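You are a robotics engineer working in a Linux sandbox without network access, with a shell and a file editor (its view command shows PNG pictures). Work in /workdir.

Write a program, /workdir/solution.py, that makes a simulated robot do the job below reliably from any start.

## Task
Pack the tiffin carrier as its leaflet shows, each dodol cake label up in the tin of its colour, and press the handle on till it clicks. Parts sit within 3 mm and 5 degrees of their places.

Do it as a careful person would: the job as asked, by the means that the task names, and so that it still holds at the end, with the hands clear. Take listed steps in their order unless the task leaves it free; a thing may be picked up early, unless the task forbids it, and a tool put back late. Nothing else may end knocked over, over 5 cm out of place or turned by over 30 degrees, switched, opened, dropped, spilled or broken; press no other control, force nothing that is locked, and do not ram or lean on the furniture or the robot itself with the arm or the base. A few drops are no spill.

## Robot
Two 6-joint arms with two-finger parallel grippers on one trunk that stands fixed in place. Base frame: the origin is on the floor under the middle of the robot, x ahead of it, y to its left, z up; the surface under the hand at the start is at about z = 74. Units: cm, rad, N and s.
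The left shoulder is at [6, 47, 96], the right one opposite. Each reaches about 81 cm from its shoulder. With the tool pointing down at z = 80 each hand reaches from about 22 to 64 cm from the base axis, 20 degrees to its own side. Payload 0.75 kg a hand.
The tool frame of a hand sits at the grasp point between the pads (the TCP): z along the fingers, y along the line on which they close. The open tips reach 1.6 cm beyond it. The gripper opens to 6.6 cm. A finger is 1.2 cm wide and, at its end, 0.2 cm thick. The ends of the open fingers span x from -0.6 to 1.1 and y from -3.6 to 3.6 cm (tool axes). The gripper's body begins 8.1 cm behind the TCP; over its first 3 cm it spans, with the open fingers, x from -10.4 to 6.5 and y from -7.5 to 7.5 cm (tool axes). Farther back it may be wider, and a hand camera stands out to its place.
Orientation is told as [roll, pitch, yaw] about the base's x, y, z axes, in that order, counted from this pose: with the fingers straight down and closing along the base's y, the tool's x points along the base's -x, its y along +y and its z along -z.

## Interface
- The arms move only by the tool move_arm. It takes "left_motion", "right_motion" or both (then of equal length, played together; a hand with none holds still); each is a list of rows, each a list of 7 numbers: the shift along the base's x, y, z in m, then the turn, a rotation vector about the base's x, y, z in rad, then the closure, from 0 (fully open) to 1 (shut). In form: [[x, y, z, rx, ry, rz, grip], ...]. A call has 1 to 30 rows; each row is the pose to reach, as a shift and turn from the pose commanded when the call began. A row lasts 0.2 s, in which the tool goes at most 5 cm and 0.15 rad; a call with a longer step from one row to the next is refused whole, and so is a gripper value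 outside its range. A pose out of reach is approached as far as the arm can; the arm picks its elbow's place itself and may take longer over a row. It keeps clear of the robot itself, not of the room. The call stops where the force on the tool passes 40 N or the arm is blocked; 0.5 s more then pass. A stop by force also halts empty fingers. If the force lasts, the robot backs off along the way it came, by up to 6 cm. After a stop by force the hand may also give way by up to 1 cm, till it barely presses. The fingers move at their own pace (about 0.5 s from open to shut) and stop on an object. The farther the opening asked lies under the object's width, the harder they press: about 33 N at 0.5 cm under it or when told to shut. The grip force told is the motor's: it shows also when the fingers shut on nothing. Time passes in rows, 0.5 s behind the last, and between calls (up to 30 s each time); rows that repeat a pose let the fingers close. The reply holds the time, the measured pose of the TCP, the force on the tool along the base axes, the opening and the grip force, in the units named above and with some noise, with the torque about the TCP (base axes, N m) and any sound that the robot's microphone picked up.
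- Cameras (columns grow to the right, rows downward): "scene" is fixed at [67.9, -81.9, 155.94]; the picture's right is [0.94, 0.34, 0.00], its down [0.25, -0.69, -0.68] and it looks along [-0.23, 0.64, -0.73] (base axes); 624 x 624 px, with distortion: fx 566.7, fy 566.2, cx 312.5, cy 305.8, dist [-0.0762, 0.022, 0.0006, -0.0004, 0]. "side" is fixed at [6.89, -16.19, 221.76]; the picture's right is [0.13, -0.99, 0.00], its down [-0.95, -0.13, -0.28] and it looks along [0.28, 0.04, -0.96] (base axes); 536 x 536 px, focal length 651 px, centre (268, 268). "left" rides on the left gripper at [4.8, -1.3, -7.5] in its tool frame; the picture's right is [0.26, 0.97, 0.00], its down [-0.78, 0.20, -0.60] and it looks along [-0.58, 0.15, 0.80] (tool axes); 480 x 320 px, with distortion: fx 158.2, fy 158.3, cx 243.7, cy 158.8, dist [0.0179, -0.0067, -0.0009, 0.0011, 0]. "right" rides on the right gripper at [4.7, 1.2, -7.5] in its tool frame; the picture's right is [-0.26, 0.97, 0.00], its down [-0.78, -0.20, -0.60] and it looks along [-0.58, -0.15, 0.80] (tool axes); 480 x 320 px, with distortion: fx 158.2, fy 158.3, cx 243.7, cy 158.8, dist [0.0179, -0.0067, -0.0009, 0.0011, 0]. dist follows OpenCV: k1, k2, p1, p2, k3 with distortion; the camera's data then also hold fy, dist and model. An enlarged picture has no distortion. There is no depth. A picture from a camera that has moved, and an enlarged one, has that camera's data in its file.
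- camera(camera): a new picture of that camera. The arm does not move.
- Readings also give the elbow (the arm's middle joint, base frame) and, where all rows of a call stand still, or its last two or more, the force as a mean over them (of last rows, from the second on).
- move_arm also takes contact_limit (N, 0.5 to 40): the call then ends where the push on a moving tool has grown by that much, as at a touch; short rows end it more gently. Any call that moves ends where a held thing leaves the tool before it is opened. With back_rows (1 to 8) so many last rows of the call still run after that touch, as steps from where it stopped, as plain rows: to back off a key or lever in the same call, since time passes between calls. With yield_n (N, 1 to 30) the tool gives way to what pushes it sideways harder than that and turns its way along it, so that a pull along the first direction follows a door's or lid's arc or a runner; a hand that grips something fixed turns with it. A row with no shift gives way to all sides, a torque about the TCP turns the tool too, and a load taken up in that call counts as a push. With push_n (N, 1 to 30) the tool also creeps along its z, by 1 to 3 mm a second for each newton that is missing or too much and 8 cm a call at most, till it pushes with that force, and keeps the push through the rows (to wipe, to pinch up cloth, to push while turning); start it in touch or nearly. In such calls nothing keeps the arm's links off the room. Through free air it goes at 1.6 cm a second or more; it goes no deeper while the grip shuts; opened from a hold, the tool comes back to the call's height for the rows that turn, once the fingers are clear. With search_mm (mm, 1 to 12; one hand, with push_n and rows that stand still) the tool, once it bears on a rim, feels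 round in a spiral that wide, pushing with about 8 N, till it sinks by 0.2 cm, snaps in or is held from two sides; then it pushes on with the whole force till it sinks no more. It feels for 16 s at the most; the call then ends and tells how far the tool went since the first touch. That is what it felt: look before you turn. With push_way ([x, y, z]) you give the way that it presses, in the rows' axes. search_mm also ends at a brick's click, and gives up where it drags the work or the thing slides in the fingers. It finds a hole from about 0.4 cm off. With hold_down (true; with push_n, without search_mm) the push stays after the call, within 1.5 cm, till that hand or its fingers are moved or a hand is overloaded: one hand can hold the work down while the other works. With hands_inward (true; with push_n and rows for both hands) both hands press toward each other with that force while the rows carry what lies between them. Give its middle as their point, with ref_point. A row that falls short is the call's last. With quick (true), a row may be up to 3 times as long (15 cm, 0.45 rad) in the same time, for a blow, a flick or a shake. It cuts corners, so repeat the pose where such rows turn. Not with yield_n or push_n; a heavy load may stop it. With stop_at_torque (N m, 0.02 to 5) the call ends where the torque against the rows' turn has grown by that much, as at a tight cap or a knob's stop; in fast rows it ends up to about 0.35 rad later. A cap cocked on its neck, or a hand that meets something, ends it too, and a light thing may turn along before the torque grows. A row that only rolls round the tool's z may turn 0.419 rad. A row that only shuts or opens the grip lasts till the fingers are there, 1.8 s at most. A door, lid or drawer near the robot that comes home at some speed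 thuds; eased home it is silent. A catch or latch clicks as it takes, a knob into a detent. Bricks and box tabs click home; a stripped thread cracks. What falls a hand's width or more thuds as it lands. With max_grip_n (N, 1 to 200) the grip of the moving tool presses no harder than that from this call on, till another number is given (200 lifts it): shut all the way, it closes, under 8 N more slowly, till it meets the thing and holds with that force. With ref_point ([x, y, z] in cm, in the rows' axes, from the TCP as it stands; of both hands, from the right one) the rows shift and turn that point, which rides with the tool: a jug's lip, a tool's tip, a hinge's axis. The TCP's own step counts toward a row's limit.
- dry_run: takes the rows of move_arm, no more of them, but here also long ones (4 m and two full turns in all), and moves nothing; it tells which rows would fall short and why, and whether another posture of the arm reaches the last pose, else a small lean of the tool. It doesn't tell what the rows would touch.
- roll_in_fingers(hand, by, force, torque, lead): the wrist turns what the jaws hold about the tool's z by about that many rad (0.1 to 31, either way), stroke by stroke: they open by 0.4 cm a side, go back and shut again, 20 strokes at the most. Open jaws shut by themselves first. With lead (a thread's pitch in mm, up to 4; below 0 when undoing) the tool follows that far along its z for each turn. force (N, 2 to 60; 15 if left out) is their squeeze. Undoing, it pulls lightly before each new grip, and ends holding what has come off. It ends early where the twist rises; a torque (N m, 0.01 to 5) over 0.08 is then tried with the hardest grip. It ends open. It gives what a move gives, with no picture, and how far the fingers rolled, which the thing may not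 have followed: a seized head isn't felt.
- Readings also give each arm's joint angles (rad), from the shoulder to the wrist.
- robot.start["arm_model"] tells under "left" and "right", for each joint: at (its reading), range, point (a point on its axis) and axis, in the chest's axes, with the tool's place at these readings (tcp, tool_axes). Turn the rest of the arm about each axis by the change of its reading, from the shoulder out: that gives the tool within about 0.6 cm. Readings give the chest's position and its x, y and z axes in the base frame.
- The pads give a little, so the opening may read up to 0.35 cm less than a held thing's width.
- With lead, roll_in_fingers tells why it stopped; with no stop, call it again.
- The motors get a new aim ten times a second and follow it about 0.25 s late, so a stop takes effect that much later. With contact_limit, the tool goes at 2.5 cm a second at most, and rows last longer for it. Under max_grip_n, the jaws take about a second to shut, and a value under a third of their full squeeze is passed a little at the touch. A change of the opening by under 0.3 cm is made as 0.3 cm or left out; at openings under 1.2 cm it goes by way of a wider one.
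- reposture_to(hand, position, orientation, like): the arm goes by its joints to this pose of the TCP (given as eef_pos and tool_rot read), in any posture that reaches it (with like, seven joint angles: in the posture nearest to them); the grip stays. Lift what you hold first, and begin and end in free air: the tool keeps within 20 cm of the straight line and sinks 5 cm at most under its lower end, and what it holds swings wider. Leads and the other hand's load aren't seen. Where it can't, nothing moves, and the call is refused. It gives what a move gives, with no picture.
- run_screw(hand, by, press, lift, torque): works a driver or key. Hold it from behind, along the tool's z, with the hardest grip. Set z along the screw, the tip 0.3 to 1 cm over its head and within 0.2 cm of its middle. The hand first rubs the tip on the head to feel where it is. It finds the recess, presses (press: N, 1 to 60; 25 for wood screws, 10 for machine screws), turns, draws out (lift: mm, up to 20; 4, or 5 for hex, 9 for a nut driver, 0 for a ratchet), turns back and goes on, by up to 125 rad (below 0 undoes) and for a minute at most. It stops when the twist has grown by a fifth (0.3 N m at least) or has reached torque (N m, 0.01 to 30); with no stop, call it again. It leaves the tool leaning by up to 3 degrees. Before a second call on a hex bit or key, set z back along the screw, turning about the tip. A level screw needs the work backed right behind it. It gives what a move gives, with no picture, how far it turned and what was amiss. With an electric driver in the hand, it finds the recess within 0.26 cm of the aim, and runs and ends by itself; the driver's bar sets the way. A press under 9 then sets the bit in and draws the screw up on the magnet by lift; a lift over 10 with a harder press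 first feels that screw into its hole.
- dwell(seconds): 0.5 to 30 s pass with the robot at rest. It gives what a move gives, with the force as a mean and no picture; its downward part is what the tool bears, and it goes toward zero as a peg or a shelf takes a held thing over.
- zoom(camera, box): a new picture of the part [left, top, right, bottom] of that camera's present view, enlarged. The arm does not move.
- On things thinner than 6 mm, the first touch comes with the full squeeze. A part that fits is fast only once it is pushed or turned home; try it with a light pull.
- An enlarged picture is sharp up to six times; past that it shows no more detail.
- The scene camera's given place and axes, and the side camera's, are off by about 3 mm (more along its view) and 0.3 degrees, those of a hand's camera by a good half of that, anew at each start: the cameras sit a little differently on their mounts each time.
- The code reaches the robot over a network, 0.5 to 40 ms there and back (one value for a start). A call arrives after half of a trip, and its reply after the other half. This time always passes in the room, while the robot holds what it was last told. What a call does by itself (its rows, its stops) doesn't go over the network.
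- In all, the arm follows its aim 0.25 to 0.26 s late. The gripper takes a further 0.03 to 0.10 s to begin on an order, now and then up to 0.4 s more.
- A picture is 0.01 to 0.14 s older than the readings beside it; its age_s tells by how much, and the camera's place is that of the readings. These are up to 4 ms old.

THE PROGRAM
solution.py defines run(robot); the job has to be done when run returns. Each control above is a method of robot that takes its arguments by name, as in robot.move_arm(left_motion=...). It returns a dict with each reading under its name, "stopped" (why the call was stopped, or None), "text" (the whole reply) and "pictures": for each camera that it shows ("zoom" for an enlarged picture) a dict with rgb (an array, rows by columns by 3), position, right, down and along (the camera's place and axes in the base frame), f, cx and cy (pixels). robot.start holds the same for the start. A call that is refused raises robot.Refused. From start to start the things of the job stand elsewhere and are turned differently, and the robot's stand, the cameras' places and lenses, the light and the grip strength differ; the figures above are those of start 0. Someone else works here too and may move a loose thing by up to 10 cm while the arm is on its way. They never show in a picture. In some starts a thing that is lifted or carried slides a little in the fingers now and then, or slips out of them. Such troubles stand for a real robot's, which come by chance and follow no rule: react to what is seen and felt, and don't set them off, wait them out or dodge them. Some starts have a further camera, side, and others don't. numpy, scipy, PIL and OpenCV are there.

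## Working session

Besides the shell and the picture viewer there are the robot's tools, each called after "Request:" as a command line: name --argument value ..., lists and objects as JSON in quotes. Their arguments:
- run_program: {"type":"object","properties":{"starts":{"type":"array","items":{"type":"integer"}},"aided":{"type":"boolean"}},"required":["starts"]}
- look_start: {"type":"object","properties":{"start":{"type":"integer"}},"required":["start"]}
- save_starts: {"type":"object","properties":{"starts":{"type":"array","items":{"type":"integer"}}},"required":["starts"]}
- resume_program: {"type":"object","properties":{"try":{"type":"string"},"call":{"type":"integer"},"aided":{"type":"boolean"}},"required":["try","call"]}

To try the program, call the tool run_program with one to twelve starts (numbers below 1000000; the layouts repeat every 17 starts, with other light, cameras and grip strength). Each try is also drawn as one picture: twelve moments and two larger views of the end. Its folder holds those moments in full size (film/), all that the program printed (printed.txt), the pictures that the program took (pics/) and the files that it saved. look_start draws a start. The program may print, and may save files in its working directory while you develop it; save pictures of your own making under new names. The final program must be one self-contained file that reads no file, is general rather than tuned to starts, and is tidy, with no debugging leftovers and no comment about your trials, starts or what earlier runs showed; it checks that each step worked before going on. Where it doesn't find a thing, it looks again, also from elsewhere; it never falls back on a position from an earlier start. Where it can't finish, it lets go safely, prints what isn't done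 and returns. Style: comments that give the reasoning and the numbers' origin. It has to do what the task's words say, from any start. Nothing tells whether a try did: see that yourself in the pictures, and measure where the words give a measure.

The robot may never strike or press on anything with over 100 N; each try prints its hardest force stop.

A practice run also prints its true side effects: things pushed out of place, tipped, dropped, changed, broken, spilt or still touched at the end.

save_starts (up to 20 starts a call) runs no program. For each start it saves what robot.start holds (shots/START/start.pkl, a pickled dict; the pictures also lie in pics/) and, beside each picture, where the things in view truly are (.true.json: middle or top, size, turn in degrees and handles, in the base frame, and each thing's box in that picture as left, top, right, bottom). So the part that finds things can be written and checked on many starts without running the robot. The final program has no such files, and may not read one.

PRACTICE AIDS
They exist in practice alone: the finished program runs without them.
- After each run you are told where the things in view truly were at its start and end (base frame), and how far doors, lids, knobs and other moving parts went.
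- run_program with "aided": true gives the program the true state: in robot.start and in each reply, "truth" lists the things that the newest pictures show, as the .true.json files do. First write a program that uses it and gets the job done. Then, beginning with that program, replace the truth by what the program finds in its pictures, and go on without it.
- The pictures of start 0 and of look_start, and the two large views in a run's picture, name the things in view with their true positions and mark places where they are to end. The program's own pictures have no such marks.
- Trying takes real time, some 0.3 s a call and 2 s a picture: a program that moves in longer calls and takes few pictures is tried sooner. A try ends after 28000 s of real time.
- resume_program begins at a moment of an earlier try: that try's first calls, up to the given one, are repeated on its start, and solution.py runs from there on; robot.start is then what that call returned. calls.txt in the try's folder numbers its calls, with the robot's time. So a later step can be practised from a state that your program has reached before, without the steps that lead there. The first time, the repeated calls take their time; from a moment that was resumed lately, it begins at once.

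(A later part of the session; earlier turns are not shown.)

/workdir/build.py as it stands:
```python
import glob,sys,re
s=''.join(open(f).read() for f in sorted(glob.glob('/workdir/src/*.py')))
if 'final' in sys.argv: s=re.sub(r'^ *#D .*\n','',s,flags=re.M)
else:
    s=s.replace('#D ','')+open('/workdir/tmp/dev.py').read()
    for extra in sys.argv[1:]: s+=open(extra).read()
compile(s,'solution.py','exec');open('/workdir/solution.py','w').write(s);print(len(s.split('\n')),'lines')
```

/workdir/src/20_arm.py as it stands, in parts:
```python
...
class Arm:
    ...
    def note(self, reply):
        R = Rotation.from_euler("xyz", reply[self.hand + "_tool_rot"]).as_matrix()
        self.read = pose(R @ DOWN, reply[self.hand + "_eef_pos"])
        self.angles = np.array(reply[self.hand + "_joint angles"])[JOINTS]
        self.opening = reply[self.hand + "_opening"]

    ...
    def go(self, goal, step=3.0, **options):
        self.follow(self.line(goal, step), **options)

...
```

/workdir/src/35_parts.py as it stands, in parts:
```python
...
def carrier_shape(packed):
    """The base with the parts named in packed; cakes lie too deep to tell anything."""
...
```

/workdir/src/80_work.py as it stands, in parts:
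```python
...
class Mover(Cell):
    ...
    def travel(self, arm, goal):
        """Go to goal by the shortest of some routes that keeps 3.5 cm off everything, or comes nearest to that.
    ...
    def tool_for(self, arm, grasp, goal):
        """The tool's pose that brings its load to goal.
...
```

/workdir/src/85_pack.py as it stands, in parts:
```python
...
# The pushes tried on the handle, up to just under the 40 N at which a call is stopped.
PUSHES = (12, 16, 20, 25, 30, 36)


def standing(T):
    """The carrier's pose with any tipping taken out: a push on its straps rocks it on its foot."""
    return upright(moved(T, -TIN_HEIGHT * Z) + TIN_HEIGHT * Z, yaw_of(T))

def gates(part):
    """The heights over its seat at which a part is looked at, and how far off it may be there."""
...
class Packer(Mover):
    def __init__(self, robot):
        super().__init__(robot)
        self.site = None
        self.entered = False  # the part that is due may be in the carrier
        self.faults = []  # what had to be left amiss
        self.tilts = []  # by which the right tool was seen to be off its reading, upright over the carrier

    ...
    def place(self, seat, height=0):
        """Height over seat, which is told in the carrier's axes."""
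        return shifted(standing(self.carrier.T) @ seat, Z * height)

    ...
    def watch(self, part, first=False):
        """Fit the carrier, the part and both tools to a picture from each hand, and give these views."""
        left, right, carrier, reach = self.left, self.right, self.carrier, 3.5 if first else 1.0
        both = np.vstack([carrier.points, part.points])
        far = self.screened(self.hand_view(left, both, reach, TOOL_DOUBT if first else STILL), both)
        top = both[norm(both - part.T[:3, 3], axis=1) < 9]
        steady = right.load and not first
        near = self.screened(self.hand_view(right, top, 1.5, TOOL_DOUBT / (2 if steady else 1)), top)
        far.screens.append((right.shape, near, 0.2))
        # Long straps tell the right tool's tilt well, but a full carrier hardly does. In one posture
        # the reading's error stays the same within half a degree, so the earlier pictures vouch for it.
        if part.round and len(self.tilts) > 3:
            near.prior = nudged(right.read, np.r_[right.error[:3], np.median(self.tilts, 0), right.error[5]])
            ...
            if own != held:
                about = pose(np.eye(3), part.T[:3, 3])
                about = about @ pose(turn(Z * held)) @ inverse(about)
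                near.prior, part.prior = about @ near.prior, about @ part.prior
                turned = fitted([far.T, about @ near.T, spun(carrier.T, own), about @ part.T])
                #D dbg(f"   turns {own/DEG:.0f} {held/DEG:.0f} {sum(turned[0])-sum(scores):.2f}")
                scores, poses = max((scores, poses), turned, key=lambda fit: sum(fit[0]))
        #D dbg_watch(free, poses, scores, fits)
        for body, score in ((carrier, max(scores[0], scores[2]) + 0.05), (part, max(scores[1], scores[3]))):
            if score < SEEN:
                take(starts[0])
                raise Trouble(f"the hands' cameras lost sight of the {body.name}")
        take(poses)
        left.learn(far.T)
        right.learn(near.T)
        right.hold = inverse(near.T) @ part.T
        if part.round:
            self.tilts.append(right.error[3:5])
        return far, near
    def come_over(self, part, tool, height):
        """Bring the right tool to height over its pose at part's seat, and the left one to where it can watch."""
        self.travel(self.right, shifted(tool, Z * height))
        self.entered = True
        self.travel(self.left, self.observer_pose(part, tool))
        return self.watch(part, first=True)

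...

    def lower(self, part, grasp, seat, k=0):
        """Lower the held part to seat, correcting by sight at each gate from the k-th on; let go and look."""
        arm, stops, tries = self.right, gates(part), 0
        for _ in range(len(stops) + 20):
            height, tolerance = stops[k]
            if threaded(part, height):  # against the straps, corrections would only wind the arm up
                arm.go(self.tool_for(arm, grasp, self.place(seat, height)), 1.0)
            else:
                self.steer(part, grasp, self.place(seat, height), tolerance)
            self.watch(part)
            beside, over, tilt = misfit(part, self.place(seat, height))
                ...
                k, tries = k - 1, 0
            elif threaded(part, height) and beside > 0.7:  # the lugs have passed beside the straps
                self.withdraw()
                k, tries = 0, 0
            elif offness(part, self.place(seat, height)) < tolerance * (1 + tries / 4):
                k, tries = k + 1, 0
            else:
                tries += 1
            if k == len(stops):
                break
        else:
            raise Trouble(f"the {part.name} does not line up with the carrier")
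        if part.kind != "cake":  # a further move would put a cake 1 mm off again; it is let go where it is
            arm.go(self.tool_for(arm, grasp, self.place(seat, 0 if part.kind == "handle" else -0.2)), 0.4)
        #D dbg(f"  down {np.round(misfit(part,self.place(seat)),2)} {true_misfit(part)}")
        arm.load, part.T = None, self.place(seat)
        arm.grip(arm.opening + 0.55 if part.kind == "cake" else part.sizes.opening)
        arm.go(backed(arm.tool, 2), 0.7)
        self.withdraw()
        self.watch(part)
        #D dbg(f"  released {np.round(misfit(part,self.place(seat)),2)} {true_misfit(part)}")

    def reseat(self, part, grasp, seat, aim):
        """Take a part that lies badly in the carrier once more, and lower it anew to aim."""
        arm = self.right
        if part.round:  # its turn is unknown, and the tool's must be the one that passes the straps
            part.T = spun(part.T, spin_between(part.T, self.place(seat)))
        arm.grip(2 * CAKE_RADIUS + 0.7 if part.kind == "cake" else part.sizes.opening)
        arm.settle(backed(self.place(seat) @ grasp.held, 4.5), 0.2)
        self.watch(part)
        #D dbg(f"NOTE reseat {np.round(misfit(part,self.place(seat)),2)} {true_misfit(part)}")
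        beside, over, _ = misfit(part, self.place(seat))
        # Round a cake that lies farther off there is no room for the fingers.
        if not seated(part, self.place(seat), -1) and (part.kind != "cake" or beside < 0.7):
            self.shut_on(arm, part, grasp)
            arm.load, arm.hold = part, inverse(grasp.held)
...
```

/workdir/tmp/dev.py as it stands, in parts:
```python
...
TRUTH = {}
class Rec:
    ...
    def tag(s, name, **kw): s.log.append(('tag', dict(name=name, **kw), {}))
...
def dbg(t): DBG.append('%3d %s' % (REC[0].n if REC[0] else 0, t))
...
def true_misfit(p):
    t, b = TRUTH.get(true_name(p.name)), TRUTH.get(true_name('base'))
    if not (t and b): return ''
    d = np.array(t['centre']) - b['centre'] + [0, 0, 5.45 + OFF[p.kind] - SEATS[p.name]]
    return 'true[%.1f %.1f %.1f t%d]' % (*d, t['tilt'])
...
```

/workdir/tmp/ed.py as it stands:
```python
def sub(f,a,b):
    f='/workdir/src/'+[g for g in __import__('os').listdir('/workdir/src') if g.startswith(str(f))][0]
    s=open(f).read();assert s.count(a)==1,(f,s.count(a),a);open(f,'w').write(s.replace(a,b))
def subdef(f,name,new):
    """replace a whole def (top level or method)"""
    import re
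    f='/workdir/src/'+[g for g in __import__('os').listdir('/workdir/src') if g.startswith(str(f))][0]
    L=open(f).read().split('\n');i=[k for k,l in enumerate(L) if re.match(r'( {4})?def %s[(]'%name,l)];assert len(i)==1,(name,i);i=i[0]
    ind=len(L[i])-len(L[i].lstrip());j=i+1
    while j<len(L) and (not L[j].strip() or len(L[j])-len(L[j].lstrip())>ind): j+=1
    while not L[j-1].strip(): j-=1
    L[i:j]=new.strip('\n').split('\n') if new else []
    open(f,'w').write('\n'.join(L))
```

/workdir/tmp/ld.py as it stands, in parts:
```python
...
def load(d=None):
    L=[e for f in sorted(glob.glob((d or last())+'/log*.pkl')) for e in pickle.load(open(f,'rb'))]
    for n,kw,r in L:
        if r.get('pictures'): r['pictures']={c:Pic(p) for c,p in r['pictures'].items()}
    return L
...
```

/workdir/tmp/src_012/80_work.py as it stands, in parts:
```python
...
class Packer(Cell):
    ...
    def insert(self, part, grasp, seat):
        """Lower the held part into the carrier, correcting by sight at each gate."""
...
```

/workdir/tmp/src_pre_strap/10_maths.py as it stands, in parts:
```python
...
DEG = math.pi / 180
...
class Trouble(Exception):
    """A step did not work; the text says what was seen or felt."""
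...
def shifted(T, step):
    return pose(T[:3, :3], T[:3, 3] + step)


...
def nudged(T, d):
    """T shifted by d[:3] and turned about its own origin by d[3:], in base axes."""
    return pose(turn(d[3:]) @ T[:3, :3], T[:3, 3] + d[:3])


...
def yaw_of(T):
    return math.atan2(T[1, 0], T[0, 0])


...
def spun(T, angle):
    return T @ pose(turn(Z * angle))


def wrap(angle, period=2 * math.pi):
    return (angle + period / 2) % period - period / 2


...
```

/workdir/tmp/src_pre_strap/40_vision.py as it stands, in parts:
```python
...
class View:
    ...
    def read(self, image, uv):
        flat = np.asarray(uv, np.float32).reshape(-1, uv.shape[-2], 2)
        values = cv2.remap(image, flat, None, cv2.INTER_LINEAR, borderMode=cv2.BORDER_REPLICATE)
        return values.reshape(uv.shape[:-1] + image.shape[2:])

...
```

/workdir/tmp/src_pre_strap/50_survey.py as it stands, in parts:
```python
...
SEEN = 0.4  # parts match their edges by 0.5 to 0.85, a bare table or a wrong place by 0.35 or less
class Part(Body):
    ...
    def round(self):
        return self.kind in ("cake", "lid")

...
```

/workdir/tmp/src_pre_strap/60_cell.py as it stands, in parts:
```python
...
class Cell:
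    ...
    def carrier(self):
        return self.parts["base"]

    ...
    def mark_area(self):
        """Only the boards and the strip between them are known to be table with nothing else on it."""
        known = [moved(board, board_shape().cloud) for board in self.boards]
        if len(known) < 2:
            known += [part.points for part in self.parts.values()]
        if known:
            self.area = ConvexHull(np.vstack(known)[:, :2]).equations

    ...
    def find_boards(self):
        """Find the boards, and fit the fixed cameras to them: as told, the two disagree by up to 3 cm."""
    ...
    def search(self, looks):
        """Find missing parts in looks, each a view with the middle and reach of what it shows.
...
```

```bash
cd /workdir; cat src/40_vision.py
```

```text
# ----------------------------------------------------------------------------
# Seeing: fitting the shapes' edges to the edges in pictures
# ----------------------------------------------------------------------------

def doubts(across, height, tilt, spin):
    """Standard deviations of a pose: shifts along, then turns about the base's axes."""
    return np.array([across, across, height, tilt, tilt, spin])


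SURE = doubts(1e-3, 1e-3, 1e-5, 1e-5)
# Fixed draws from a normal distribution, to spread trial poses over a doubt.
DRAWS = np.vstack([np.zeros(6), np.random.default_rng(0).normal(size=(399, 6))])


class Body:
    """A shape at a pose T, believed beforehand to lie within doubt of prior."""

    def __init__(self, shape, T, doubt=SURE):
        self.shape, self.T, self.prior, self.doubt = shape, T, T, doubt


class View:
    """An undistorted picture. T, in doubt like a body's pose, is the pose of what
    carries the camera: the tool for a hand's camera, else the camera itself."""

    def __init__(self, picture, doubt=SURE, tool=None):
        told = camera_pose(picture)
        self.T = self.prior = told if tool is None else tool
        self.mount, self.doubt = inverse(self.T) @ told, doubt
        self.f, self.centre = picture["f"], np.array([picture["cx"], picture["cy"]])
        self.rgb = np.asarray(picture["rgb"], np.float32)
        self.size = np.array(self.rgb.shape[1::-1])
        self.screens = []  # (shape, the body or view whose pose it has or None for this view, margin)
        # The root evens out contrast between dark and light surroundings. Colour is
        # tripled, as wood on wood differs in little else, and smoothed more, being grainier.
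        root = np.sqrt(self.rgb / 255 + 0.01)
        self.image = (cv2.GaussianBlur(root, (0, 0), 0.7)
                      + 2 * cv2.GaussianBlur(root - root.mean(2, keepdims=True), (0, 0), 1.3))
        self.cache = {}

    @property
    def camera(self):
        return self.T @ self.mount

    def project(self, points):
        C = self.camera
        c = (points - C[:3, 3]) @ C[:3, :3]
        return self.centre + self.f * c[..., :2] / np.maximum(c[..., 2:], 0.1)

    def scale(self, point):
        """Pixels to a centimetre near point."""
        return self.f / max(moved(inverse(self.camera), point)[2], 1.0)

    def from_above(self, middle, reach, scale=8.0):
        """The picture as if the camera looked straight down at the square round middle.

        In it, a thing that is moved over the table keeps its size and nearly its outline.
        """
        eye, size = self.camera[:3, 3], int(2 * reach * scale)
        centre = size / 2 + scale * (eye - middle)[:2] * [1, -1]
        square = corners([-reach, reach], [-reach, reach], [0]) / 4 + middle
        warp = cv2.getPerspectiveTransform(
            np.float32(self.project(square)), np.float32(size / 2 + scale * (square - middle)[:, :2] * [1, -1]))
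        rgb = cv2.warpPerspective(self.rgb, warp, (size, size), borderMode=cv2.BORDER_REPLICATE)
        return View(dict(rgb=rgb, position=eye, right=X, down=-Y, along=-Z, f=scale * (eye - middle)[2],
                         cx=centre[0], cy=centre[1]))

    def behind(self, bodies):
        """The same view, told of bodies that may hide things in it."""
        view = copy.copy(self)
        view.screens = self.screens + [(body.shape, body, 0.08) for body in bodies]
        return view

    def shows(self, points, own=None):
        """Which points are in the picture and behind no screen but the body own."""
        uv = self.project(points)
        seen = np.all((uv > 2) & (uv < self.size - 3), -1)
        for shape, owner, margin in self.screens:
            if (owner or self) is not own:
                back = inverse((owner or self).T)
                seen &= ~shape.hides(moved(back, points), moved(back, self.camera[:3, 3]), margin)
        return seen

    def read(self, image, uv):
        flat = np.asarray(uv, np.float32).reshape(-1, uv.shape[-2], 2)
        values = cv2.remap(image, flat, None, cv2.INTER_LINEAR, borderMode=cv2.BORDER_REPLICATE)
        return values.reshape(uv.shape[:-1] + image.shape[2:])

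    def slope(self, blur):
        """The colours' slopes along both picture axes at this blur, and a faint edge's slope."""
        blur = round(2 * max(blur, 0.8)) / 2
        if blur not in self.cache:
            smooth = cv2.GaussianBlur(self.image, (0, 0), blur)
            dx, dy = (cv2.Sobel(smooth, cv2.CV_32F, *k, scale=1 / 8) for k in ((1, 0), (0, 1)))
            grain = np.median(np.hypot(dx[::4, ::4], dy[::4, ::4]).sum(2))
            self.cache[blur] = dx, dy, max(2.5 * grain, 0.02 / blur)
        return self.cache[blur]

    def strength(self, uv, normals, signs, blur):
        """0..1: how much of an edge lies at uv across the normals, lighter where signs say."""
        dx, dy, faint = self.slope(blur)
        return edge_strength(self.read(dx, uv), self.read(dy, uv), normals, signs, faint)

    def strength_maps(self, step, border):
        """The strength at every step-th pixel, for 16 normals with a sign and 8 without."""
        if (step, border) not in self.cache:
            dx, dy, faint = self.slope(0.6 * step)
            maps = [edge_strength(dx[::step, ::step], dy[::step, ::step],
                                  np.float32(heading(k * math.pi / 8)[:2]), np.float32(k < 16), faint)
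                    for k in range(24)]
            self.cache[step, border] = np.pad(np.float32(maps), ((0, 0), (border, border + 1), (border, border + 1)))
        return self.cache[step, border]

    def outline(self, body, keyed=None):
        """The body's edge samples that show: their points, pixels, normals and signs."""
        T = body.T
        s, seen = body.shape.edges(moved(inverse(T), self.camera[:3, 3]))
        s = s[seen if keyed is None else seen & ((s[:, 12] > 0) == keyed)]
        s = s[self.shows(moved(T, s[:, :3]), body)]
        points = moved(T, s[:, :3])
        uv = self.project(points)
        tangents = unit(self.project(points + 0.01 * s[:, 3:6] @ T[:3, :3].T) - uv)
        normals = tangents[:, ::-1] * [1, -1]
        lighter = self.project(points + 0.01 * s[:, 6:9] @ T[:3, :3].T) - uv
        return points, uv, normals, np.sign((lighter * normals).sum(1).round(9))

    def rates(self, points, normals, pivot):
        """Pixels by which points cross their edges for each of six motions about pivot."""
        C = self.camera
        c = (points - C[:3, 3]) @ C[:3, :3]
        across = (np.c_[normals, -(normals * c[:, :2]).sum(1) / c[:, 2]] * self.f / c[:, 2:]) @ C[:3, :3].T
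        return np.c_[across, np.cross(points - pivot, across)]

    def colour(self, points, own):
        """Hue (degrees), saturation and value of the median colour at those points of the body own that show."""
        points = moved(own.T, points)
        seen = self.shows(points, own)
        rgb = np.median(self.read(self.rgb, self.project(points[seen] if seen.any() else points)), 0) / 255
        return cv2.cvtColor(np.float32([[rgb]]), cv2.COLOR_RGB2HSV)[0, 0]


def edge_strength(dx, dy, normals, signs, faint):
    """Slope across an edge counts for it and slope along it against it; it saturates past faint."""
    across = dx * normals[..., :1] + dy * normals[..., 1:]
    along = dy * normals[..., :1] - dx * normals[..., 1:]
    ones = np.ones(3, np.float32)
    size = (np.where(signs == 0, np.abs(across) @ ones, signs * (across @ ones)) - np.abs(along) @ ones).clip(0)
    return size / (size + faint)


def strengths(view, body):
    _, uv, normals, signs = view.outline(body)
    return view.strength(uv, normals, signs, 1.0) if len(uv) else np.zeros(0)


def match(view, body):
    """0..1: the mean edge strength under the body's outline; little if little of it shows."""
    found = strengths(view, body)
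    return found.sum() / (len(found) + 10)


def edge_offsets(view, body, reach):
    """For each edge sample: its point, normal, the offset (px) to the picture's edge, a weight."""
    points, uv, normals, signs = view.outline(body)
    if len(uv) == 0:
        return points, normals, np.zeros(0), np.zeros(0)
    reach = max(reach * view.scale(body.T[:3, 3]), 2.0)
    ticks = np.linspace(-reach, reach, 21)
    profile = view.strength(uv[:, None] + ticks[:, None] * normals[:, None], normals[:, None],
                            signs[:, None], reach / 8)
    left, mid, right = profile[:, :-2], profile[:, 1:-1], profile[:, 2:]
    merit = mid * ((mid > left) & (mid >= right)) * np.exp(-1.5 * (ticks[1:-1] / reach) ** 2)
    best = (np.arange(len(uv)), merit.argmax(1))
    fine = 0.5 * (left[best] - right[best]) / np.minimum(left[best] - 2 * mid[best] + right[best], -1e-6)
    return (points, normals, ticks[1:-1][best[1]] + fine.clip(-0.5, 0.5) * (ticks[1] - ticks[0]),
            mid[best] ** 2 * (merit[best] > 0))


def adjust(views, bodies, reach=0.3, rounds=6):
    """Fit bodies and cameras together by least squares on the edge offsets.

    Edges are sought within reach cm at first and ever nearer after. The priors
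    hold whatever the pictures leave open.
    """
    free = [*views, *bodies]
    stiffness = np.diag(np.concatenate([k.doubt for k in free]) ** -2.0)
    for span in np.geomspace(reach, 0.1, rounds):
        rows, offsets, weights, widths = [], [], [], []
        for v, view in enumerate(views):
            for b, body in enumerate(bodies, len(views)):
                points, normals, offset, weight = edge_offsets(view, body, span)
                J = np.zeros((len(points), len(free), 6))
                J[:, b] = view.rates(points, normals, body.T[:3, 3])
                J[:, v] = -view.rates(points, normals, view.T[:3, 3])
                rows.append(J.reshape(len(points), 6 * len(free)))
                offsets.append(offset)
                weights.append(weight)
                widths.append(np.full(len(points), max(0.35 * span * view.scale(body.T[:3, 3]), 0.7)))
        J, offset, weight, width = (np.concatenate(k) for k in (rows, offsets, weights, widths))
        pull = np.concatenate([difference(k.T, k.prior) for k in free])
        d = 0 * pull
        for _ in range(4):
            # Edge errors are far from independent, hence twice the width as their deviation.
            w = weight / (1 + ((offset - J @ d) / width) ** 2) ** 2 / (2 * width) ** 2
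            d = np.linalg.solve(J.T @ (w[:, None] * J) + stiffness, J.T @ (w * offset) + stiffness @ pull)
        for k, step in zip(free, d.reshape(-1, 6)):
            k.T = nudged(k.T, step)


def scan(view, body, poses, reach, grain=0.15, keyed=None, apart=None):
    """Try each of poses at every shift across the line of sight, up to reach cm in steps of grain.

    Gives (score, pose) pairs, the best first: one for each of poses or, with
    apart, one for each place that is the best within so many cm.
    """
    start, scale = body.T, view.scale(body.T[:3, 3])
    step = max(2, round(grain * scale))
    border = 4 * math.ceil(reach * scale / step / 4)
    maps, width = view.strength_maps(step, border), 2 * border + 1
    scores = np.zeros((len(poses), width, width), np.float32)
    for score, body.T in zip(scores, poses):
        _, uv, normals, signs = view.outline(body, keyed)
        sector = np.round(np.arctan2(normals[:, 1], normals[:, 0]) * 8 / math.pi).astype(int)
        sector = np.where(signs == 0, 16 + sector % 8, (sector + 8 * (signs < 0)) % 16)
        picks = np.c_[sector, np.round(uv / step).astype(int)][::1 + len(uv) // 200]
        for k, u, v in picks:
            score += maps[k, v:v + width, u:u + width]
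        score /= len(picks) + 10
    body.T = start
    if apart is None:
        peaks = [(k, *divmod(score.argmax(), width)) for k, score in enumerate(scores)]
    else:
        best = scores.max(0)
        tops = np.argwhere((best == ndimage.maximum_filter(best, round(2 * apart * scale / step))) & (best > 0.1))
        peaks = [(scores[:, v, u].argmax(), v, u) for v, u in tops]
    peaks.sort(key=lambda peak: -scores[peak])
    return [(scores[k, v, u], shifted(poses[k], view.camera[:3, :2] @ [u - border, v - border] * step / scale))
            for k, v, u in peaks]


def seek(view, body, doubt, reach, trials=60):
    """The score and the pose, within about doubt of the body's, that suit this one picture best.

    Edge fits stick at wrong edges a few millimetres off, so the most promising
    of many trial poses are fitted, and then poses close to the best of these.
    """
    kept = body.T, body.prior, body.doubt, view.T, view.prior, view.doubt
    guess, view.prior, view.doubt, body.doubt = body.T, view.T, SURE, doubt
    poses, fits = [nudged(guess, d * doubt) for d in DRAWS[:trials]], []
    for grain, count in ((0.2, 4), (0.1, 3)):
        for _, T in scan(view, body, poses, reach, grain)[:count]:
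            body.T, body.prior = T, pose(guess[:3, :3], T[:3, 3])
            adjust([view], [body])
            unlikely = ((difference(guess, body.T) / doubt)[3:] ** 2).sum()
            fits.append((match(view, body) - 0.003 * unlikely, body.T))
        best = max(fits, key=lambda fit: fit[0])
        poses, reach = [nudged(best[1], 0.4 * d * doubt) for d in DRAWS[:1 + trials // 2]], min(reach, 0.8)
    body.T, body.prior, body.doubt, view.T, view.prior, view.doubt = kept
    return best


def turn_merits(view, body, angles):
    """For each turn of the body about its own axis, by how much its keyed edges' strength exceeds that of chance."""
    start, merits = body.T, []
    for angle in angles:
        body.T = spun(start, angle)
        _, uv, normals, signs = view.outline(body, keyed=True)
        merits.append((view.strength(uv, normals, signs, 0.06 * view.scale(start[:3, 3])) - 0.2).sum() if len(uv) else 0)
    body.T = start
    return np.array(merits)


def spins(view, body, span, count):
    """Turns of the body about its own axis, up to span and 8 degrees apart, that best suit its keyed edges."""
    start, found = body.T, []
    for _, T in scan(view, body, [spun(start, a) for a in np.arange(-span, span, 2 * DEG)], 0.4, 0.1, keyed=True):
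        angle = spin_between(start, T)
        if all(abs(wrap(angle - other, math.pi)) > 8 * DEG for other in found):
            found.append(angle)
    return found[:count]
```

```bash
cd /workdir; python tmp/g.py 020_start6008 106 107 109 110 2>&1 | tail -3; python -c "
from PIL import Image; print(Image.open('tmp/m1.png').size)"; cat tmp/g.py | head -20
```

```text
(1320, 400)
# g.py RUN call name : zoom at call with true part + true clearance of gripper at later calls
exec(open('/workdir/tmp/lib.py').read())
L=[e for e in load('/workdir/runs/'+sys.argv[1]) if e[0]!='tag'];ims=[]
for k in map(int,sys.argv[2:]):
    ims.append((255*(np.asarray(L[k][2]['pictures']['zoom']['rgb'])/255)**.7).astype(np.uint8))
show(ims,min(4,len(ims)),(330,400) if len(ims)>2 else (400,600),names=sys.argv[2:])
```

View /workdir/tmp/m1.png

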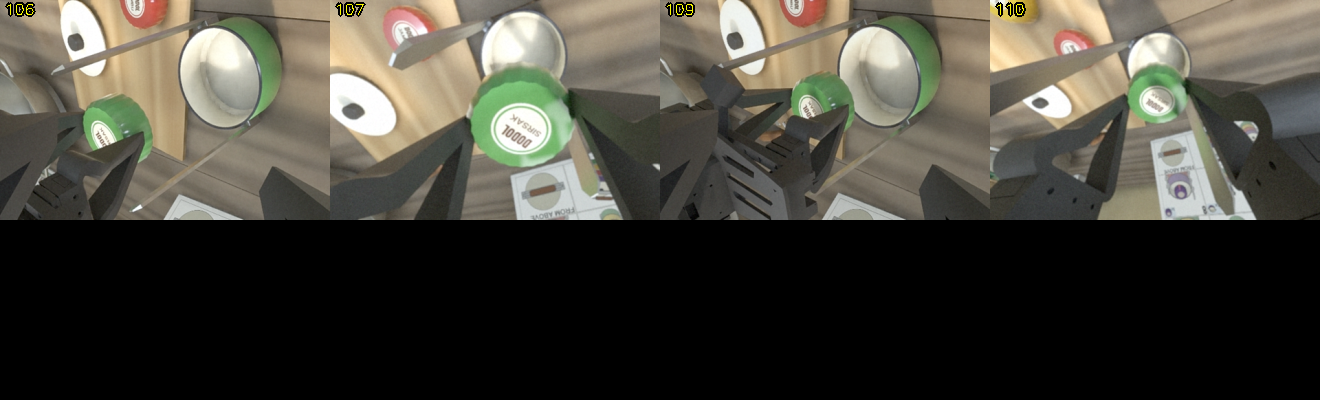

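```bash
cd /workdir; cat > tmp/sc.py <<'E'
import glob,re,sys,numpy as np,collections
A=collections.defaultdict(list)
for f in sum((glob.glob(f'/workdir/runs/{r}_*/dbg.txt') for r in sys.argv[1:]),[]):
    kind=None;held=False
    for l in open(f):
        m=re.search(r'MOVE (?:\w+ )?(cake|tin|lid|handle|base)',l)
        if m: kind=m[1]
        if ' opening ' in l: held=True
        if ' down ' in l: held=False
        m=re.search(r'watch \[ *(\d+) +(\d+) +(\d+) +(\d+)\]',l)
        if m:
            s=list(map(int,m.groups()));A[kind,held].append((max(s[0],s[2]),max(s[1],s[3])))
for k,v in sorted(A.items()):
    v=np.array(v);print(k,len(v),'carrier',np.sort(v[:,0])[:6],np.median(v[:,0]),'part',np.sort(v[:,1])[:14],np.median(v[:,1]))
E
python tmp/sc.py 018 019 020; grep -n "SEEN" src/*.py | cut -c1-170; sed -n 1,75p src/60_cell.py
```

```text
('cake', False) 121 carrier [44 44 45 47 49 52] 59.0 part [47 47 49 50 50 54 55 56 58 58 59 60 60 60] 71.0
('cake', True) 741 carrier [41 41 41 44 45 45] 58.0 part [35 36 38 39 40 41 41 41 42 42 42 42 42 42] 58.0
('handle', False) 31 carrier [55 55 56 56 57 57] 59.0 part [34 34 36 37 37 38 49 50 50 50 51 51 52 52] 53.0
('handle', True) 114 carrier [35 53 54 54 54 54] 60.0 part [46 48 48 48 48 48 48 49 49 49 49 49 49 49] 53.0
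('lid', False) 26 carrier [50 52 52 53 53 53] 55.0 part [69 77 78 78 78 78 78 80 80 80 80 81 81 81] 81.0
('lid', True) 111 carrier [47 47 48 48 49 49] 54.0 part [65 65 66 66 67 67 67 67 68 68 68 69 69 69] 74.0
('tin', False) 74 carrier [46 50 50 50 51 51] 57.0 part [63 63 63 63 63 64 64 64 64 65 65 65 65 65] 68.0
('tin', True) 667 carrier [43 44 46 46 47 47] 56.0 part [36 44 48 50 51 51 52 54 54 54 55 55 55 56] 65.0
src/50_survey.py:9:SEEN = 0.4  # parts match their edges by 0.5 to 0.85, a bare table or a wrong place by 0.35 or less
src/80_work.py:106:        if score < min(part.sizes.least, SEEN + 0.05) or norm((T - part.T)[:3, 3]) > reach + 1:
src/80_work.py:157:        if max(score for score, _ in fits) < SEEN + 0.15 and not part.round:
src/80_work.py:161:        if score > SEEN:
src/80_work.py:163:        return score > SEEN
src/85_pack.py:189:            if score < SEEN:


# ----------------------------------------------------------------------------
# What is known of the table, and the looks that keep it up to date
# ----------------------------------------------------------------------------

# Three overlapping squares cover all of the table that either arm can pick from.
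TILES, TILE_REACH = corners([49], (-42, -2, 38), [TABLE]), 26
CAMERA_DOUBT = doubts(0.4, 0.5, 0.35 * DEG, 0.35 * DEG)  # "off by about 3 mm and 0.3 degrees"
TOOL_DOUBT = doubts(0.6, 0.6, 3 * DEG, 3 * DEG)  # "some millimetres and mostly 2 to 6 degrees"


class Cell:
    def __init__(self, robot):
        self.robot = robot
        self.left, self.right = self.arms = [Arm(robot, hand) for hand in ("left", "right")]
        self.left.other, self.right.other = self.right, self.left
        self.cameras = [camera for camera in ("scene", "side") if camera in robot.start["pictures"]]
        self.corrections = {camera: np.eye(4) for camera in self.cameras}  # of their told poses
        self.parts = {}  # the loose parts, and "base" for the carrier as far as it is packed
        self.boards, self.packed, self.area = [], (), None
        self.misses = []  # (kind, place) where a close look showed no such part
        self.failures = []  # (name, arm, tool pose) of the grasps that led to trouble

    @property
    def carrier(self):
        return self.parts["base"]

    @property
    def missing(self):
        return [name for name in ("base", *SEATS) if name not in self.parts and name not in self.packed]

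    def heights(self, points, grow=0.0):
        """The height of the surface under points, were the boards larger by grow all round."""
        height = np.full(points.shape[:-1], TABLE)
        for board in self.boards:
            height += BOARD[2] * (np.abs(moved(inverse(board), points)[..., :2]) < BOARD[:2] + grow).all(-1)
        return height

    def floor(self, points, margin):
        """The height of the surface under each set of points; NaN if a board's edge comes within margin."""
        low = self.heights(points, -margin).min(-1)
        return np.where(self.heights(points, margin).max(-1) > low, np.nan, low)

    def mark_area(self):
        """Only the boards and the strip between them are known to be table with nothing else on it."""
        known = [moved(board, board_shape().cloud) for board in self.boards]
        if len(known) < 2:
            known += [part.points for part in self.parts.values()]
        if known:
            self.area = ConvexHull(np.vstack(known)[:, :2]).equations

    def beyond(self, points):
        """How far points stand out of the known area, away from the robot or to its sides.

        The leaflet begins 4.5 cm or more behind the boards and leans back by 27 degrees.
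        """
        sides = self.area[self.area[:, 0] > -0.5]
        return (points[..., :2] @ sides[:, :2].T + sides[:, 2]).max(-1) - 3 - 0.4 * (points[..., 2] - TABLE)

    def enlarge(self, camera, C, points, margin):
        """A picture of points with margin cm round them, by a camera that is thought to be at C."""
        whole = self.robot.start["pictures"][camera]
        size = np.array(whole["rgb"].shape[1::-1])
        c = moved(inverse(C), points)
        uv = whole["f"] * c[:, :2] / c[:, 2:].clip(1) + [whole["cx"], whole["cy"]]
        extent = np.ptp(uv, axis=0) + 2 * margin * whole["f"] / max(c[:, 2].mean(), 1)
        half = size / 2 * np.clip((extent / size).max(), 0.18, 1)  # it is sharp up to six times
        middle = np.clip((uv.min(0) + uv.max(0)) / 2, half, size - half)
        return self.robot.zoom(camera=camera, box=[int(k) for k in (*(middle - half), *(middle + half))])[
            "pictures"]["zoom"]

    def screened(self, view, points):
        """The view, told of the parts that may hide some of points."""
        aim, eye = points.mean(0), view.camera[:3, 3]
```

```bash
cd /workdir; cat > tmp/pk.py <<'E'
import numpy as np,itertools
r=np.random.default_rng(0);N=40000
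e=r.standard_t(5,(N,3))*[.12,.18,2.0]
def ok(o):
    d=e+o+r.normal(size=(N,3))*[.08,.08,.6]
    return (abs(d[:,0])<.27)&(abs(d[:,1])+abs(d[:,2])*.0995<.55)
left=~ok(np.zeros(3));print(left.mean())
C=list(itertools.product((-.4,-.25,0,.25,.4),(-.6,-.35,0,.35,.6),(-8,-4,0,4,8)))
for k in range(14):
    o=max(C,key=lambda o:(ok(np.array(o))&left).sum());left&=~ok(np.array(o));print(o,round(left.mean(),4),end='; ')
print()
for P in ([(0,0,0),(0,0,4),(0,0,-4),(0,.35,0),(0,-.35,0),(.25,0,0),(-.25,0,0)],):
  left=np.ones(N,bool)
  for s in (1,1.7):
    for o in P: left&=~ok(np.array(o)*s);print(round(left.mean(),4),end=' ')
E
python tmp/pk.py
```

```text
0.2814
(0, 0, 0) 0.1988; (0, 0, 4) 0.1555; (0, 0, -4) 0.1142; (0, 0.35, 0) 0.092; (0, -0.6, 0) 0.071; (-0.4, 0, 0) 0.0542; (0.4, 0, 0) 0.0392; (0, 0, -8) 0.0335; (0, 0, 8) 0.0289; (0, 0.6, 0) 0.0248; (0, -0.35, 4) 0.0226; (-0.25, 0.35, 4) 0.0208; (0.25, 0.35, 4) 0.0188; (0, -0.6, -4) 0.0168; 
0.2803 0.2098 0.1418 0.1098 0.0804 0.0646 0.0488 0.0479 0.0425 0.0372 0.0323 0.0278 0.0244 0.0206 
```

```bash
cd /workdir; cat > tmp/e1.py <<'E'
from ed import *
sub(85,'''PUSHES = (12, 16, 20, 25, 30, 36)
''','''PUSHES = (12, 16, 20, 25, 30, 36)
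# Turns and shifts by which the handle is tried beside where it is seen to belong. They are as far
# apart as a socket takes a strap's tip in: from 2.5 mm off along the handle and 4 mm across it.
POKES = [nudged(np.eye(4), size * sign * step) for size in (1, 1.7)
         for step in np.diag([0.25, 0.35, 0, 0, 0, 4 * DEG])[[5, 1, 0]] for sign in (1, -1)]
''')
sub(85,'''        self.tilts = []  # by''','''        self.yaw = 0.0  # the carrier's, when the hands came over it
        self.tilts = []  # by''')
sub(85,'''        both = np.vstack([carrier.points, part.points])
        far =''','''        if part.kind == "handle":  # so little shows of the straps by now that the carrier's turn would drift
            carrier.T = spun(carrier.T, wrap(self.yaw - yaw_of(carrier.T)))
        both = np.vstack([carrier.points, part.points])
        far =''')
sub(85,'''        self.entered = True
        self.travel(self.left''','''        self.entered, self.yaw = True, yaw_of(self.carrier.T)
        self.travel(self.left''')
sub(85,'''        for body, score in ((carrier, max(scores[0], scores[2]) + 0.05), (part, max(scores[1], scores[3]))):
            if score < SEEN:
''','''        # Both are known to be there, so less will do: straps are faint, and between them a cake is small in the picture.
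        for k, body, allowance in ((0, carrier, 0.05), (1, part, 0.08 * (part is right.load and part.kind == "cake"))):
            if max(scores[k::2]) < SEEN - allowance:
''')
sub(85,'''    def lower(self, part, grasp, seat, k=0):
        """Lower the held part to seat, correcting by sight at each gate from the k-th on; let go and look."""
''','''    def line_up(self, part, grasp, seat, k):
        """Lower the held part toward seat, correcting by sight at each gate from the k-th on."""
''')
sub(85,'''            if k == len(stops):
                break
        else:
            raise Trouble(f"the {part.name} does not line up with the carrier")
        if part.kind != "cake":  # a further move would put a cake 1 mm off again; it is let go where it is
            arm.go(self.tool_for(arm, grasp, self.place(seat, 0 if part.kind == "handle" else -0.2)), 0.4)
''','''            if k == len(stops):
                return
        raise Trouble(f"the {part.name} does not line up with the carrier")

    def perch(self, handle, grasp, seat):
        """Lower the handle's sockets 1.2 cm over the straps' tips. If it is held up by half of that, one has missed."""
        arm, aim = self.right, seat
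        for poke in POKES:
            tool = self.tool_for(arm, grasp, self.place(aim))
            arm.go(tool, 0.4)
            #D dbg(f"  poke {arm.tool[2,3]-tool[2,3]:.2f} {true_misfit(handle)}")
            if arm.tool[2, 3] - tool[2, 3] < 0.6:
                return
            aim = seat @ poke
            arm.go(shifted(arm.tool, gates(handle)[1][0] * Z), 0.5)
            self.line_up(handle, grasp, aim, 1)
        raise Trouble("the handle's sockets do not find the straps")

    def lower(self, part, grasp, seat, k=0):
        """Bring the held part to seat, beginning at the k-th gate; let go and look."""
        arm = self.right
        self.line_up(part, grasp, seat, k)
        if part.kind == "handle":
            self.perch(part, grasp, seat)
        elif part.kind != "cake":  # a further move would put a cake 1 mm off again; it is let go where it is
            arm.go(self.tool_for(arm, grasp, self.place(seat, -0.2)), 0.4)
''')
E
cd tmp; python e1.py; cd ..; python build.py; grep -l "resume\|RESUME" tmp/*.py; ls -t tmp/*.py | head -40 | tr '\n' ' '
```

```text
2497 lines
tmp/e1.py tmp/pk.py tmp/sc.py tmp/t1.py tmp/hw2.py tmp/pa.py tmp/mk.py tmp/lib.py tmp/w.py tmp/t2.py tmp/ps.py tmp/p_box.py tmp/y6.py tmp/y4.py tmp/wl.py tmp/ld.py tmp/dev.py tmp/hw.py tmp/y5.py tmp/y3.py tmp/y2.py tmp/y1.py tmp/s.py tmp/c8.py tmp/c7.py tmp/le2.py tmp/le.py tmp/sv.py tmp/c6.py tmp/c5.py tmp/b10.py tmp/dev16.py tmp/v2.py tmp/v1.py tmp/x4.py tmp/x9.py tmp/x8.py tmp/x7.py tmp/x6.py tmp/x5.py 
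```

```bash
cd /workdir; cat tmp/ps.py | cut -c1-250 | head -30; cat tmp/lib.py | cut -c1-200 | head -20; sed -n 75,222p src/60_cell.py; grep -n "survey\|MOVE" runs/020_start6003/dbg.txt | tail -8 | cut -c1-100; sed -n 628,636p runs/020_start6003/calls.txt | cut -c1-100
```

```text
exec(open('/workdir/tmp/lib.py').read());import time
class RB: pass
def cell_at(run,call):
    L=load('/workdir/runs/'+run);k=-1;rb=RB();rb.start=L[0][2];c=Packer(rb);tag=None
    for n,kw,r in L:
        if n!='tag': k+=1
        if k>call: break
        if n=='move_arm':
            for a in c.arms: a.note(r)
        if n=='tag' and 'packed' in kw: tag=kw
    c.boards=tag['boards'];c.packed=tag['packed']
    for n,T in tag['parts'].items(): c.parts[n]=Part(n,T)
    c.carrier.shape=carrier_shape(c.packed);c.mark_area();return c
def lean(T): return math.acos(-T[2,2])/DEG
import os,re,sys;sys.path.insert(0,'/workdir/tmp')
from ld import *
for f in sorted(glob.glob('/workdir/src/*.py')): exec(compile(open(f).read().replace('#D return','return'),f,'exec'))
def draw(view,bodies,s=2,crop=True):
    im=cv2.resize((255*(view.rgb/255)**.7).astype(np.uint8),None,fx=s,fy=s,interpolation=cv2.INTER_CUBIC);U=[]
    for b,col in zip(bodies,[(0,255,0),(255,0,255),(0,200,255),(255,120,0)]*3):
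        _,uv,n,_=view.outline(b);U.append(uv)
        for p in uv: cv2.circle(im,tuple(np.round(((p+.5)*s-.5)*8).astype(int)),int(os.environ.get("DOT",7)),col,-1,cv2.LINE_AA,3)
    U=np.vstack(U)
    if crop and len(U)>5:
        a=((U.min(0)-15)*s).astype(int).clip(0);b=((U.max(0)+15)*s).astype(int);im=im[a[1]:b[1],a[0]:b[0]]
    return im
def kind_of(n): return 'base' if n.startswith('green tiffin') else n.split()[-1]
def truth_of(L): return [kw['T'] for n,kw,r in L if n=='tag' and kw['name']=='truth'][0]
def true_name(n): return dict(base='green tiffin tin',lid='tiffin lid',handle='tiffin handle').get(n) or n.replace(' tin',' tiffin tin').replace(' cake',' dodol cake')
OFF=dict(base=-5.45,tin=2.25,cake=1.3,lid=-.8,handle=-2.45)
def versus(part,t):
    c=part.T[:3,3]-OFF[part.kind]*part.T[:3,2]
    return c-t['centre'],tilt_of(part.T)/DEG-t['tilt'],0 if part.round else wrap(yaw_of(part.T)/DEG-t['yaw'],180)
def dbg_lead(*a): pass
        aim, eye = points.mean(0), view.camera[:3, 3]
        radius = norm(points - aim, axis=1).max() + 2
        return view.behind(part for part in self.parts.values() if from_segment(part.points, aim, eye).min() < radius)

    def fixed_view(self, camera, points, margin):
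        view = View(self.enlarge(camera, camera_pose(self.robot.start["pictures"][camera]), points, margin))
        view.T = view.prior = view.T @ self.corrections[camera]
        return view.behind(arm.body for arm in self.arms)

    def hand_view(self, arm, points, margin, doubt=TOOL_DOUBT):
        view = View(self.enlarge(arm.hand, arm.tool @ arm.mount, points, margin), doubt, arm.read)
        view.T = view.prior = arm.tool
        view.screens.append((finger_shape(round(arm.opening, 1)), None, 0.15))
        return view

    def settled(self, part, eye, grow):
        """The pose in which part comes to rest from lying flat at a board's height, on its line of sight from eye.

        Of all tilts and lifts that take its footprint clear of the surface, that one leaves its centre of mass lowest.
        """
        sight, foot = (eye - part.middle) / (eye - part.middle)[2], part.middle - Z * part.sizes.rest
        T = part.flat(foot + sight * (TABLE + BOARD[2] - foot[2]), yaw_of(part.T))
        for _ in range(5):
            points, middle = moved(T, part.footprint), moved(T, part.centre)
            levers = (np.vstack([moved(T, Z * part.sizes.mass), points]) - middle) * [1, 1, 0] + Z
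            *slope, lift = linprog(levers[0], -levers[1:], points[:, 2] - self.heights(points, grow),
                                   bounds=[(-0.4, 0.4), (-0.4, 0.4), (None, None)]).x
            T = pose(swing(Z, Z - [*slope, 0]), middle + lift * sight) @ shifted(T, -middle)
        return T

    def ground(self, view, part):
        """Fit a lying part to a view, and give its score.

        A board's edge may prop it. Its place by that edge is known to 4 mm, which may leave two ways
        to lie; the picture decides between them, and overrules both if it is clearly against them.
        """
        free, eye = part.T, view.camera[:3, 3]
        score, T = rest_on(view, part, free[2, 3] + (self.heights(part.points) - part.points[:, 2]).max(), 0.3, 0.1)
        fits, tried = [(score - 0.08, T)], []
        for grow in (0, -0.4, 0.4):
            part.T = free
            part.T = self.settled(part, eye, grow)
            if all(norm(difference(T, part.T)[3:]) > 5 * DEG for T in tried):
                tried.append(part.T)
                if norm(difference(free, part.T)[3:]) > 3 * DEG:
                    part.T = seek(view, part, part.doubts(0.1, 0.02), 1.2, 8)[1]
                    part.T = self.settled(part, eye, grow)
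                score, T = rest_on(view, part, part.T[2, 3], 0.05, 0.005)
                fits.append((score - 0.04 * abs(grow), T))
        score, part.T = max(fits, key=lambda fit: fit[0])
        part.level = norm(difference(part.flat(part.middle, yaw_of(part.T)), part.T)[3:]) < 2 * DEG
        return score

    def find_boards(self):
        """Find the boards, and fit the fixed cameras to them: as told, the two disagree by up to 3 cm."""
        views, boards = [self.fixed_view(camera, TILES, TILE_REACH) for camera in self.cameras], []
        found = sorted((lead for view in views for lead in board_leads(view)), key=lambda lead: -lead[0])
        for T in self.boards + [T for _, T in found]:
            if len(boards) < 2 and all(norm((T - board.T)[:3, 3]) > 2 * BOARD[0] for board in boards):
                known = len(boards) < len(self.boards)
                boards.append(Body(board_shape(), T, SURE if known else doubts(3.0, 0.01, 1e-5, 0.1)))
        if not boards:
            return
        for view in views:
            view.doubt = CAMERA_DOUBT
        adjust(views, boards, 3.0, 12)
        #D dbg(f"boards {[[round(float(match(v,b)),2) for v in views] for b in boards]}")
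        self.boards += [board.T for board in boards[len(self.boards):] if max(match(view, board) for view in views) > 0.45]
        for camera, view in zip(self.cameras, views):
            self.corrections[camera] = self.corrections[camera] @ inverse(view.prior) @ view.T

    def examine(self, view, part, reach):
        """Fit a lying part to a view. Gives its score, and the names that its colours allow with their costs."""
        view = self.screened(view, part.points)
        _, part.T = find(view, part, reach, spin=0.2 * (part.kind == "base") if part.sighted else math.pi / 2)
        score = self.ground(view, part) * min(1, 2.5 * view.shows(part.points, part).mean())
        stacked = part.kind == "base" and len(self.packed) > 1  # then its shape alone tells it from all else
        return score, {"base": 0} if stacked else name_costs(view, part)

    def candidates(self, kind, looks, taken):
        """(score, part, name costs) for the places in looks that may hold a part of this kind, the best first."""
        shape, found = carrier_shape(self.packed) if kind == "base" else KINDS[kind].shape, []
        for view, middle, reach in looks:
            leading = [Part(kind, T) for _, T in leads(view, middle, reach, kind, shape.plain if kind == "tin" else shape)]
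            for part in [part for part in leading if not any(map(part.overlaps, taken))][:5]:
                part.shape = shape
                score, costs = self.examine(view, part, 1.0)
                misses = sum(k == kind and norm((p - part.middle)[:2]) < 3 for k, p in self.misses)
                #D dbg_lead(part, score, costs, view)
                found.append((score - 0.1 * misses, part, costs))
        return sorted(found, key=lambda lead: -lead[0])

    def search(self, looks):
        """Find missing parts in looks, each a view with the middle and reach of what it shows.

        Large things come first, as their edges mimic the small ones; and a tin passes for
        the base more easily than the base for a tin.
        """
        taken = list(self.parts.values())
        for kind in ("tin", "base", "lid", "cake", "handle"):
            names, things = [name for name in self.missing if name.endswith(kind)], {}
            for score, part, costs in self.candidates(kind, looks, taken) if names else ():
                if score > KINDS[kind].least and costs.keys() & names and not any(map(part.overlaps, taken)):
                    things.setdefault(next(filter(part.overlaps, things), part), []).append(costs)
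            for part, name in zip(things, best_names(list(things.values())[:len(names)], names)):
                taken.append(part)
                if name:
                    part.name, self.parts[name] = name, part

    def track(self, part, views):
        """Refresh a part's pose from the first of views that has it in sight; False if it doesn't show there."""
        before, level = part.T, part.level
        view = next((view for view in views
                     if self.screened(view, part.points).shows(part.points, part).mean() > 0.6), None)
        if view is None:
            return True
        score, costs = self.examine(view, part, 1.5)
        #D dbg_track(part, costs, score)
        if (costs and part.name not in costs) or score < part.sizes.least + 0.1 * (not costs):
            part.T, part.level = before, level
            return False
        if part.kind == "tin" and part.sighted:  # from afar, long straps tell a turn to 2 degrees; lugs may not
            part.T = spun(part.T, spin_between(part.T, before))
        part.surveyed = True
        return True

    def tiles(self, camera):
        return [(self.fixed_view(camera, middle[None], TILE_REACH + 1), middle, TILE_REACH) for middle in TILES]

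    def survey(self):
        """With both arms parked: see that each part is where it was, and find those that aren't.

        The scene camera's slant shows colours and tilts best; the side camera is asked for what it can't see.
        """
        self.parts = {name: part for name, part in self.parts.items() if not part.lost}
        tiles, unseen = functools.cache(self.tiles), []
        if not self.boards:
            self.find_boards()
        for part in list(self.parts.values()):
            nearest = norm(TILES - part.middle, axis=1).argmin()
            if not self.track(part, (tiles(camera)[nearest][0] for camera in self.cameras)):
                unseen.append(self.parts.pop(part.name))
        if self.missing:
            self.search([look for camera in self.cameras for look in tiles(camera)])
        for part in unseen:  # these cameras' word counts only against parts that they showed before
            if not part.surveyed:
                self.parts.setdefault(part.name, part)
        self.mark_area()
307:543 MOVE purple cake right final=True lean=0 level=True [ 40.1 -40.8  77.4] -> [ 54.5 -34.3  89.
333:588 survey: boards=2 missing=[] 
334:589 MOVE lid right final=True lean=7 level=False [ 52.2 -52.   75.2] -> [ 54.5 -34.4  91.3] vs[0
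358:633 survey: boards=2 missing=[] 
359:634 MOVE handle right final=True lean=14 level=True [ 44.9 -15.4  75.1] -> [ 54.5 -34.3  93.5] v
387:690 survey: boards=2 missing=['handle'] 
396:723 MOVE handle left final=False lean=27 level=True [26.2 25.9 75.1] -> [37.8 -9.2 75. ] vs[-25.
401:734 survey: boards=2 missing=['handle'] 
628 1061.3 s move_arm
629 1066.6 s move_arm
630 1067.9 s move_arm
631 1068.0 s zoom
632 1068.0 s zoom
633 1068.1 s zoom
634 1072.9 s zoom
635 1078.2 s move_arm
636 1079.3 s move_arm
```

```bash
cd /workdir; cat > tmp/res.py <<'E'


# dev only: take up the state of an earlier try
import sys as _sys; _sys.path.insert(0, '/workdir/tmp')
import ld as _ld
RUN, CALL, BIAS = open('/workdir/tmp/res.txt').read().split(None, 2); CALL = int(CALL); BIAS = np.array(eval(BIAS), float) * [1, 1, 1, DEG, DEG, DEG]
_init = Packer.__init__
def _resumed(s, robot):
    L = _ld.load('/workdir/runs/' + RUN); robot.start = L[0][2]; _init(s, robot); k = -1
    for n, kw, r in L:
        if n != 'tag': k += 1
        if k > CALL: break
        if n == 'move_arm':
            for a in s.arms:
                a.note(r)
                if a.hand + '_motion' in kw: a.closure = kw[a.hand + '_motion'][-1][6]
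        if n == 'tag' and 'packed' in kw: tag = kw
    del L
    s.boards, s.packed = tag['boards'], tag['packed']; TRUTH.update(tag['truth'])
    for n, T in tag['parts'].items(): s.parts[n] = Part(n, T); s.parts[n].sighted = n == 'base'
    s.carrier.shape = carrier_shape(s.packed); s.mark_area(); s.find_boards()
Packer.__init__ = _resumed
_lower = Packer.lower
def _biased(s, part, grasp, seat, k=0):
    _place = s.place
    return _lower(s, part, grasp, seat @ nudged(np.eye(4), BIAS) if part.kind == 'handle' else seat, k)
Packer.lower = _biased
E
echo "020_start6003 633 (0,0,0,0,0,0)" > tmp/res.txt; python build.py tmp/res.py; cat tmp/ld.py | head -12 | cut -c1-160; sed -n 1,60p src/50_survey.py | grep -n "class Part" -A22
```

```text
2524 lines
import pickle,glob,sys,cv2,numpy as np
sys.path.insert(0,'/workdir/tmp')
from mont import mont
np.set_printoptions(suppress=True,linewidth=200,precision=2)
def last(): return sorted(glob.glob('/workdir/runs/*'))[-1]
class Pic(dict):
    def __getitem__(s,k):
        v=dict.__getitem__(s,k)
        return cv2.imdecode(np.frombuffer(v,np.uint8),1) if isinstance(v,bytes) else v
def load(d=None):
    L=[e for f in sorted(glob.glob((d or last())+'/log*.pkl')) for e in pickle.load(open(f,'rb'))]
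    for n,kw,r in L:
12:class Part(Body):
13-    def __init__(self, name, T):
14-        self.name, self.kind = name, name.split()[-1]
15-        self.sizes = KINDS[self.kind]
16-        self.level = False  # known to lie flat
17-        self.sighted = False  # a hand's camera has told its turn
18-        self.surveyed = False  # a fixed camera has shown it
19-        self.lost = False  # its pose is a guess, good only to keep clear of it
20-        super().__init__(self.sizes.shape, T)
21-
22-    @property
23-    def round(self):
24-        return self.kind in ("cake", "lid")
25-
26-    @property
27-    def keyed(self):
28-        """Whether it is round but for its lugs or straps."""
29-        return self.kind in ("tin", "base")
30-
31-    @property
32-    def points(self):
33-        return moved(self.T, self.shape.cloud)
34-
```

Request:
resume_program --try "020_start6003" --call 633 --aided true

```text
start 6003: the program ran to its end; ended at 1193 s after 67 calls; force stops 0; side effects: none; picture: runs/022_start6003/film.png
truly, at the start (base frame, cm): green tiffin tin middle [55.6, -7.6, 83.9], turned -77.0 degrees; green dodol cake middle [39.0, -52.8, 75.8], turned 112.0 degrees; yellow tiffin tin middle [56.5, 32.1, 77.0], turned -90.0 degrees; yellow dodol cake middle [54.2, -19.3, 75.3], turned -12.0 degrees; red tiffin tin middle [40.8, 28.9, 77.0], turned 87.0 degrees; red dodol cake middle [62.8, -35.9, 76.1], turned 15.0 degrees; purple tiffin tin middle [40.6, 2.3, 76.2], turned -11.0 degrees; purple dodol cake middle [40.1, -40.8, 76.1], turned 96.0 degrees; tiffin lid middle [52.1, -52.1, 76.0], turned -167.0 degrees; tiffin handle middle [42.4, -15.6, 75.0], turned -87.0 degrees; tiffin tin board middle [53.1, 24.0, 74.4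], turned -90.0 degrees
truly, at the end (base frame, cm): green tiffin tin middle [54.8, -34.3, 84.7], turned -164.0 degrees; green dodol cake middle [54.8, -34.3, 76.5], turned 134.0 degrees; yellow tiffin tin middle [54.7, -34.3, 81.0], turned 16.0 degrees; yellow dodol cake middle [54.8, -34.4, 80.5], turned -62.0 degrees; red tiffin tin middle [54.7, -34.4, 85.0], turned -164.0 degrees; red dodol cake middle [54.8, -34.2, 84.5], turned -15.0 degrees; purple tiffin tin middle [54.7, -34.4, 89.0], turned 17.0 degrees; purple dodol cake middle [54.7, -34.5, 88.5], turned 128.0 degrees; tiffin lid middle [54.6, -34.3, 92.0], turned -149.0 degrees; tiffin handle middle [54.8, -34.3, 95.9], turned -164.0 degrees
Packed the handle.
```

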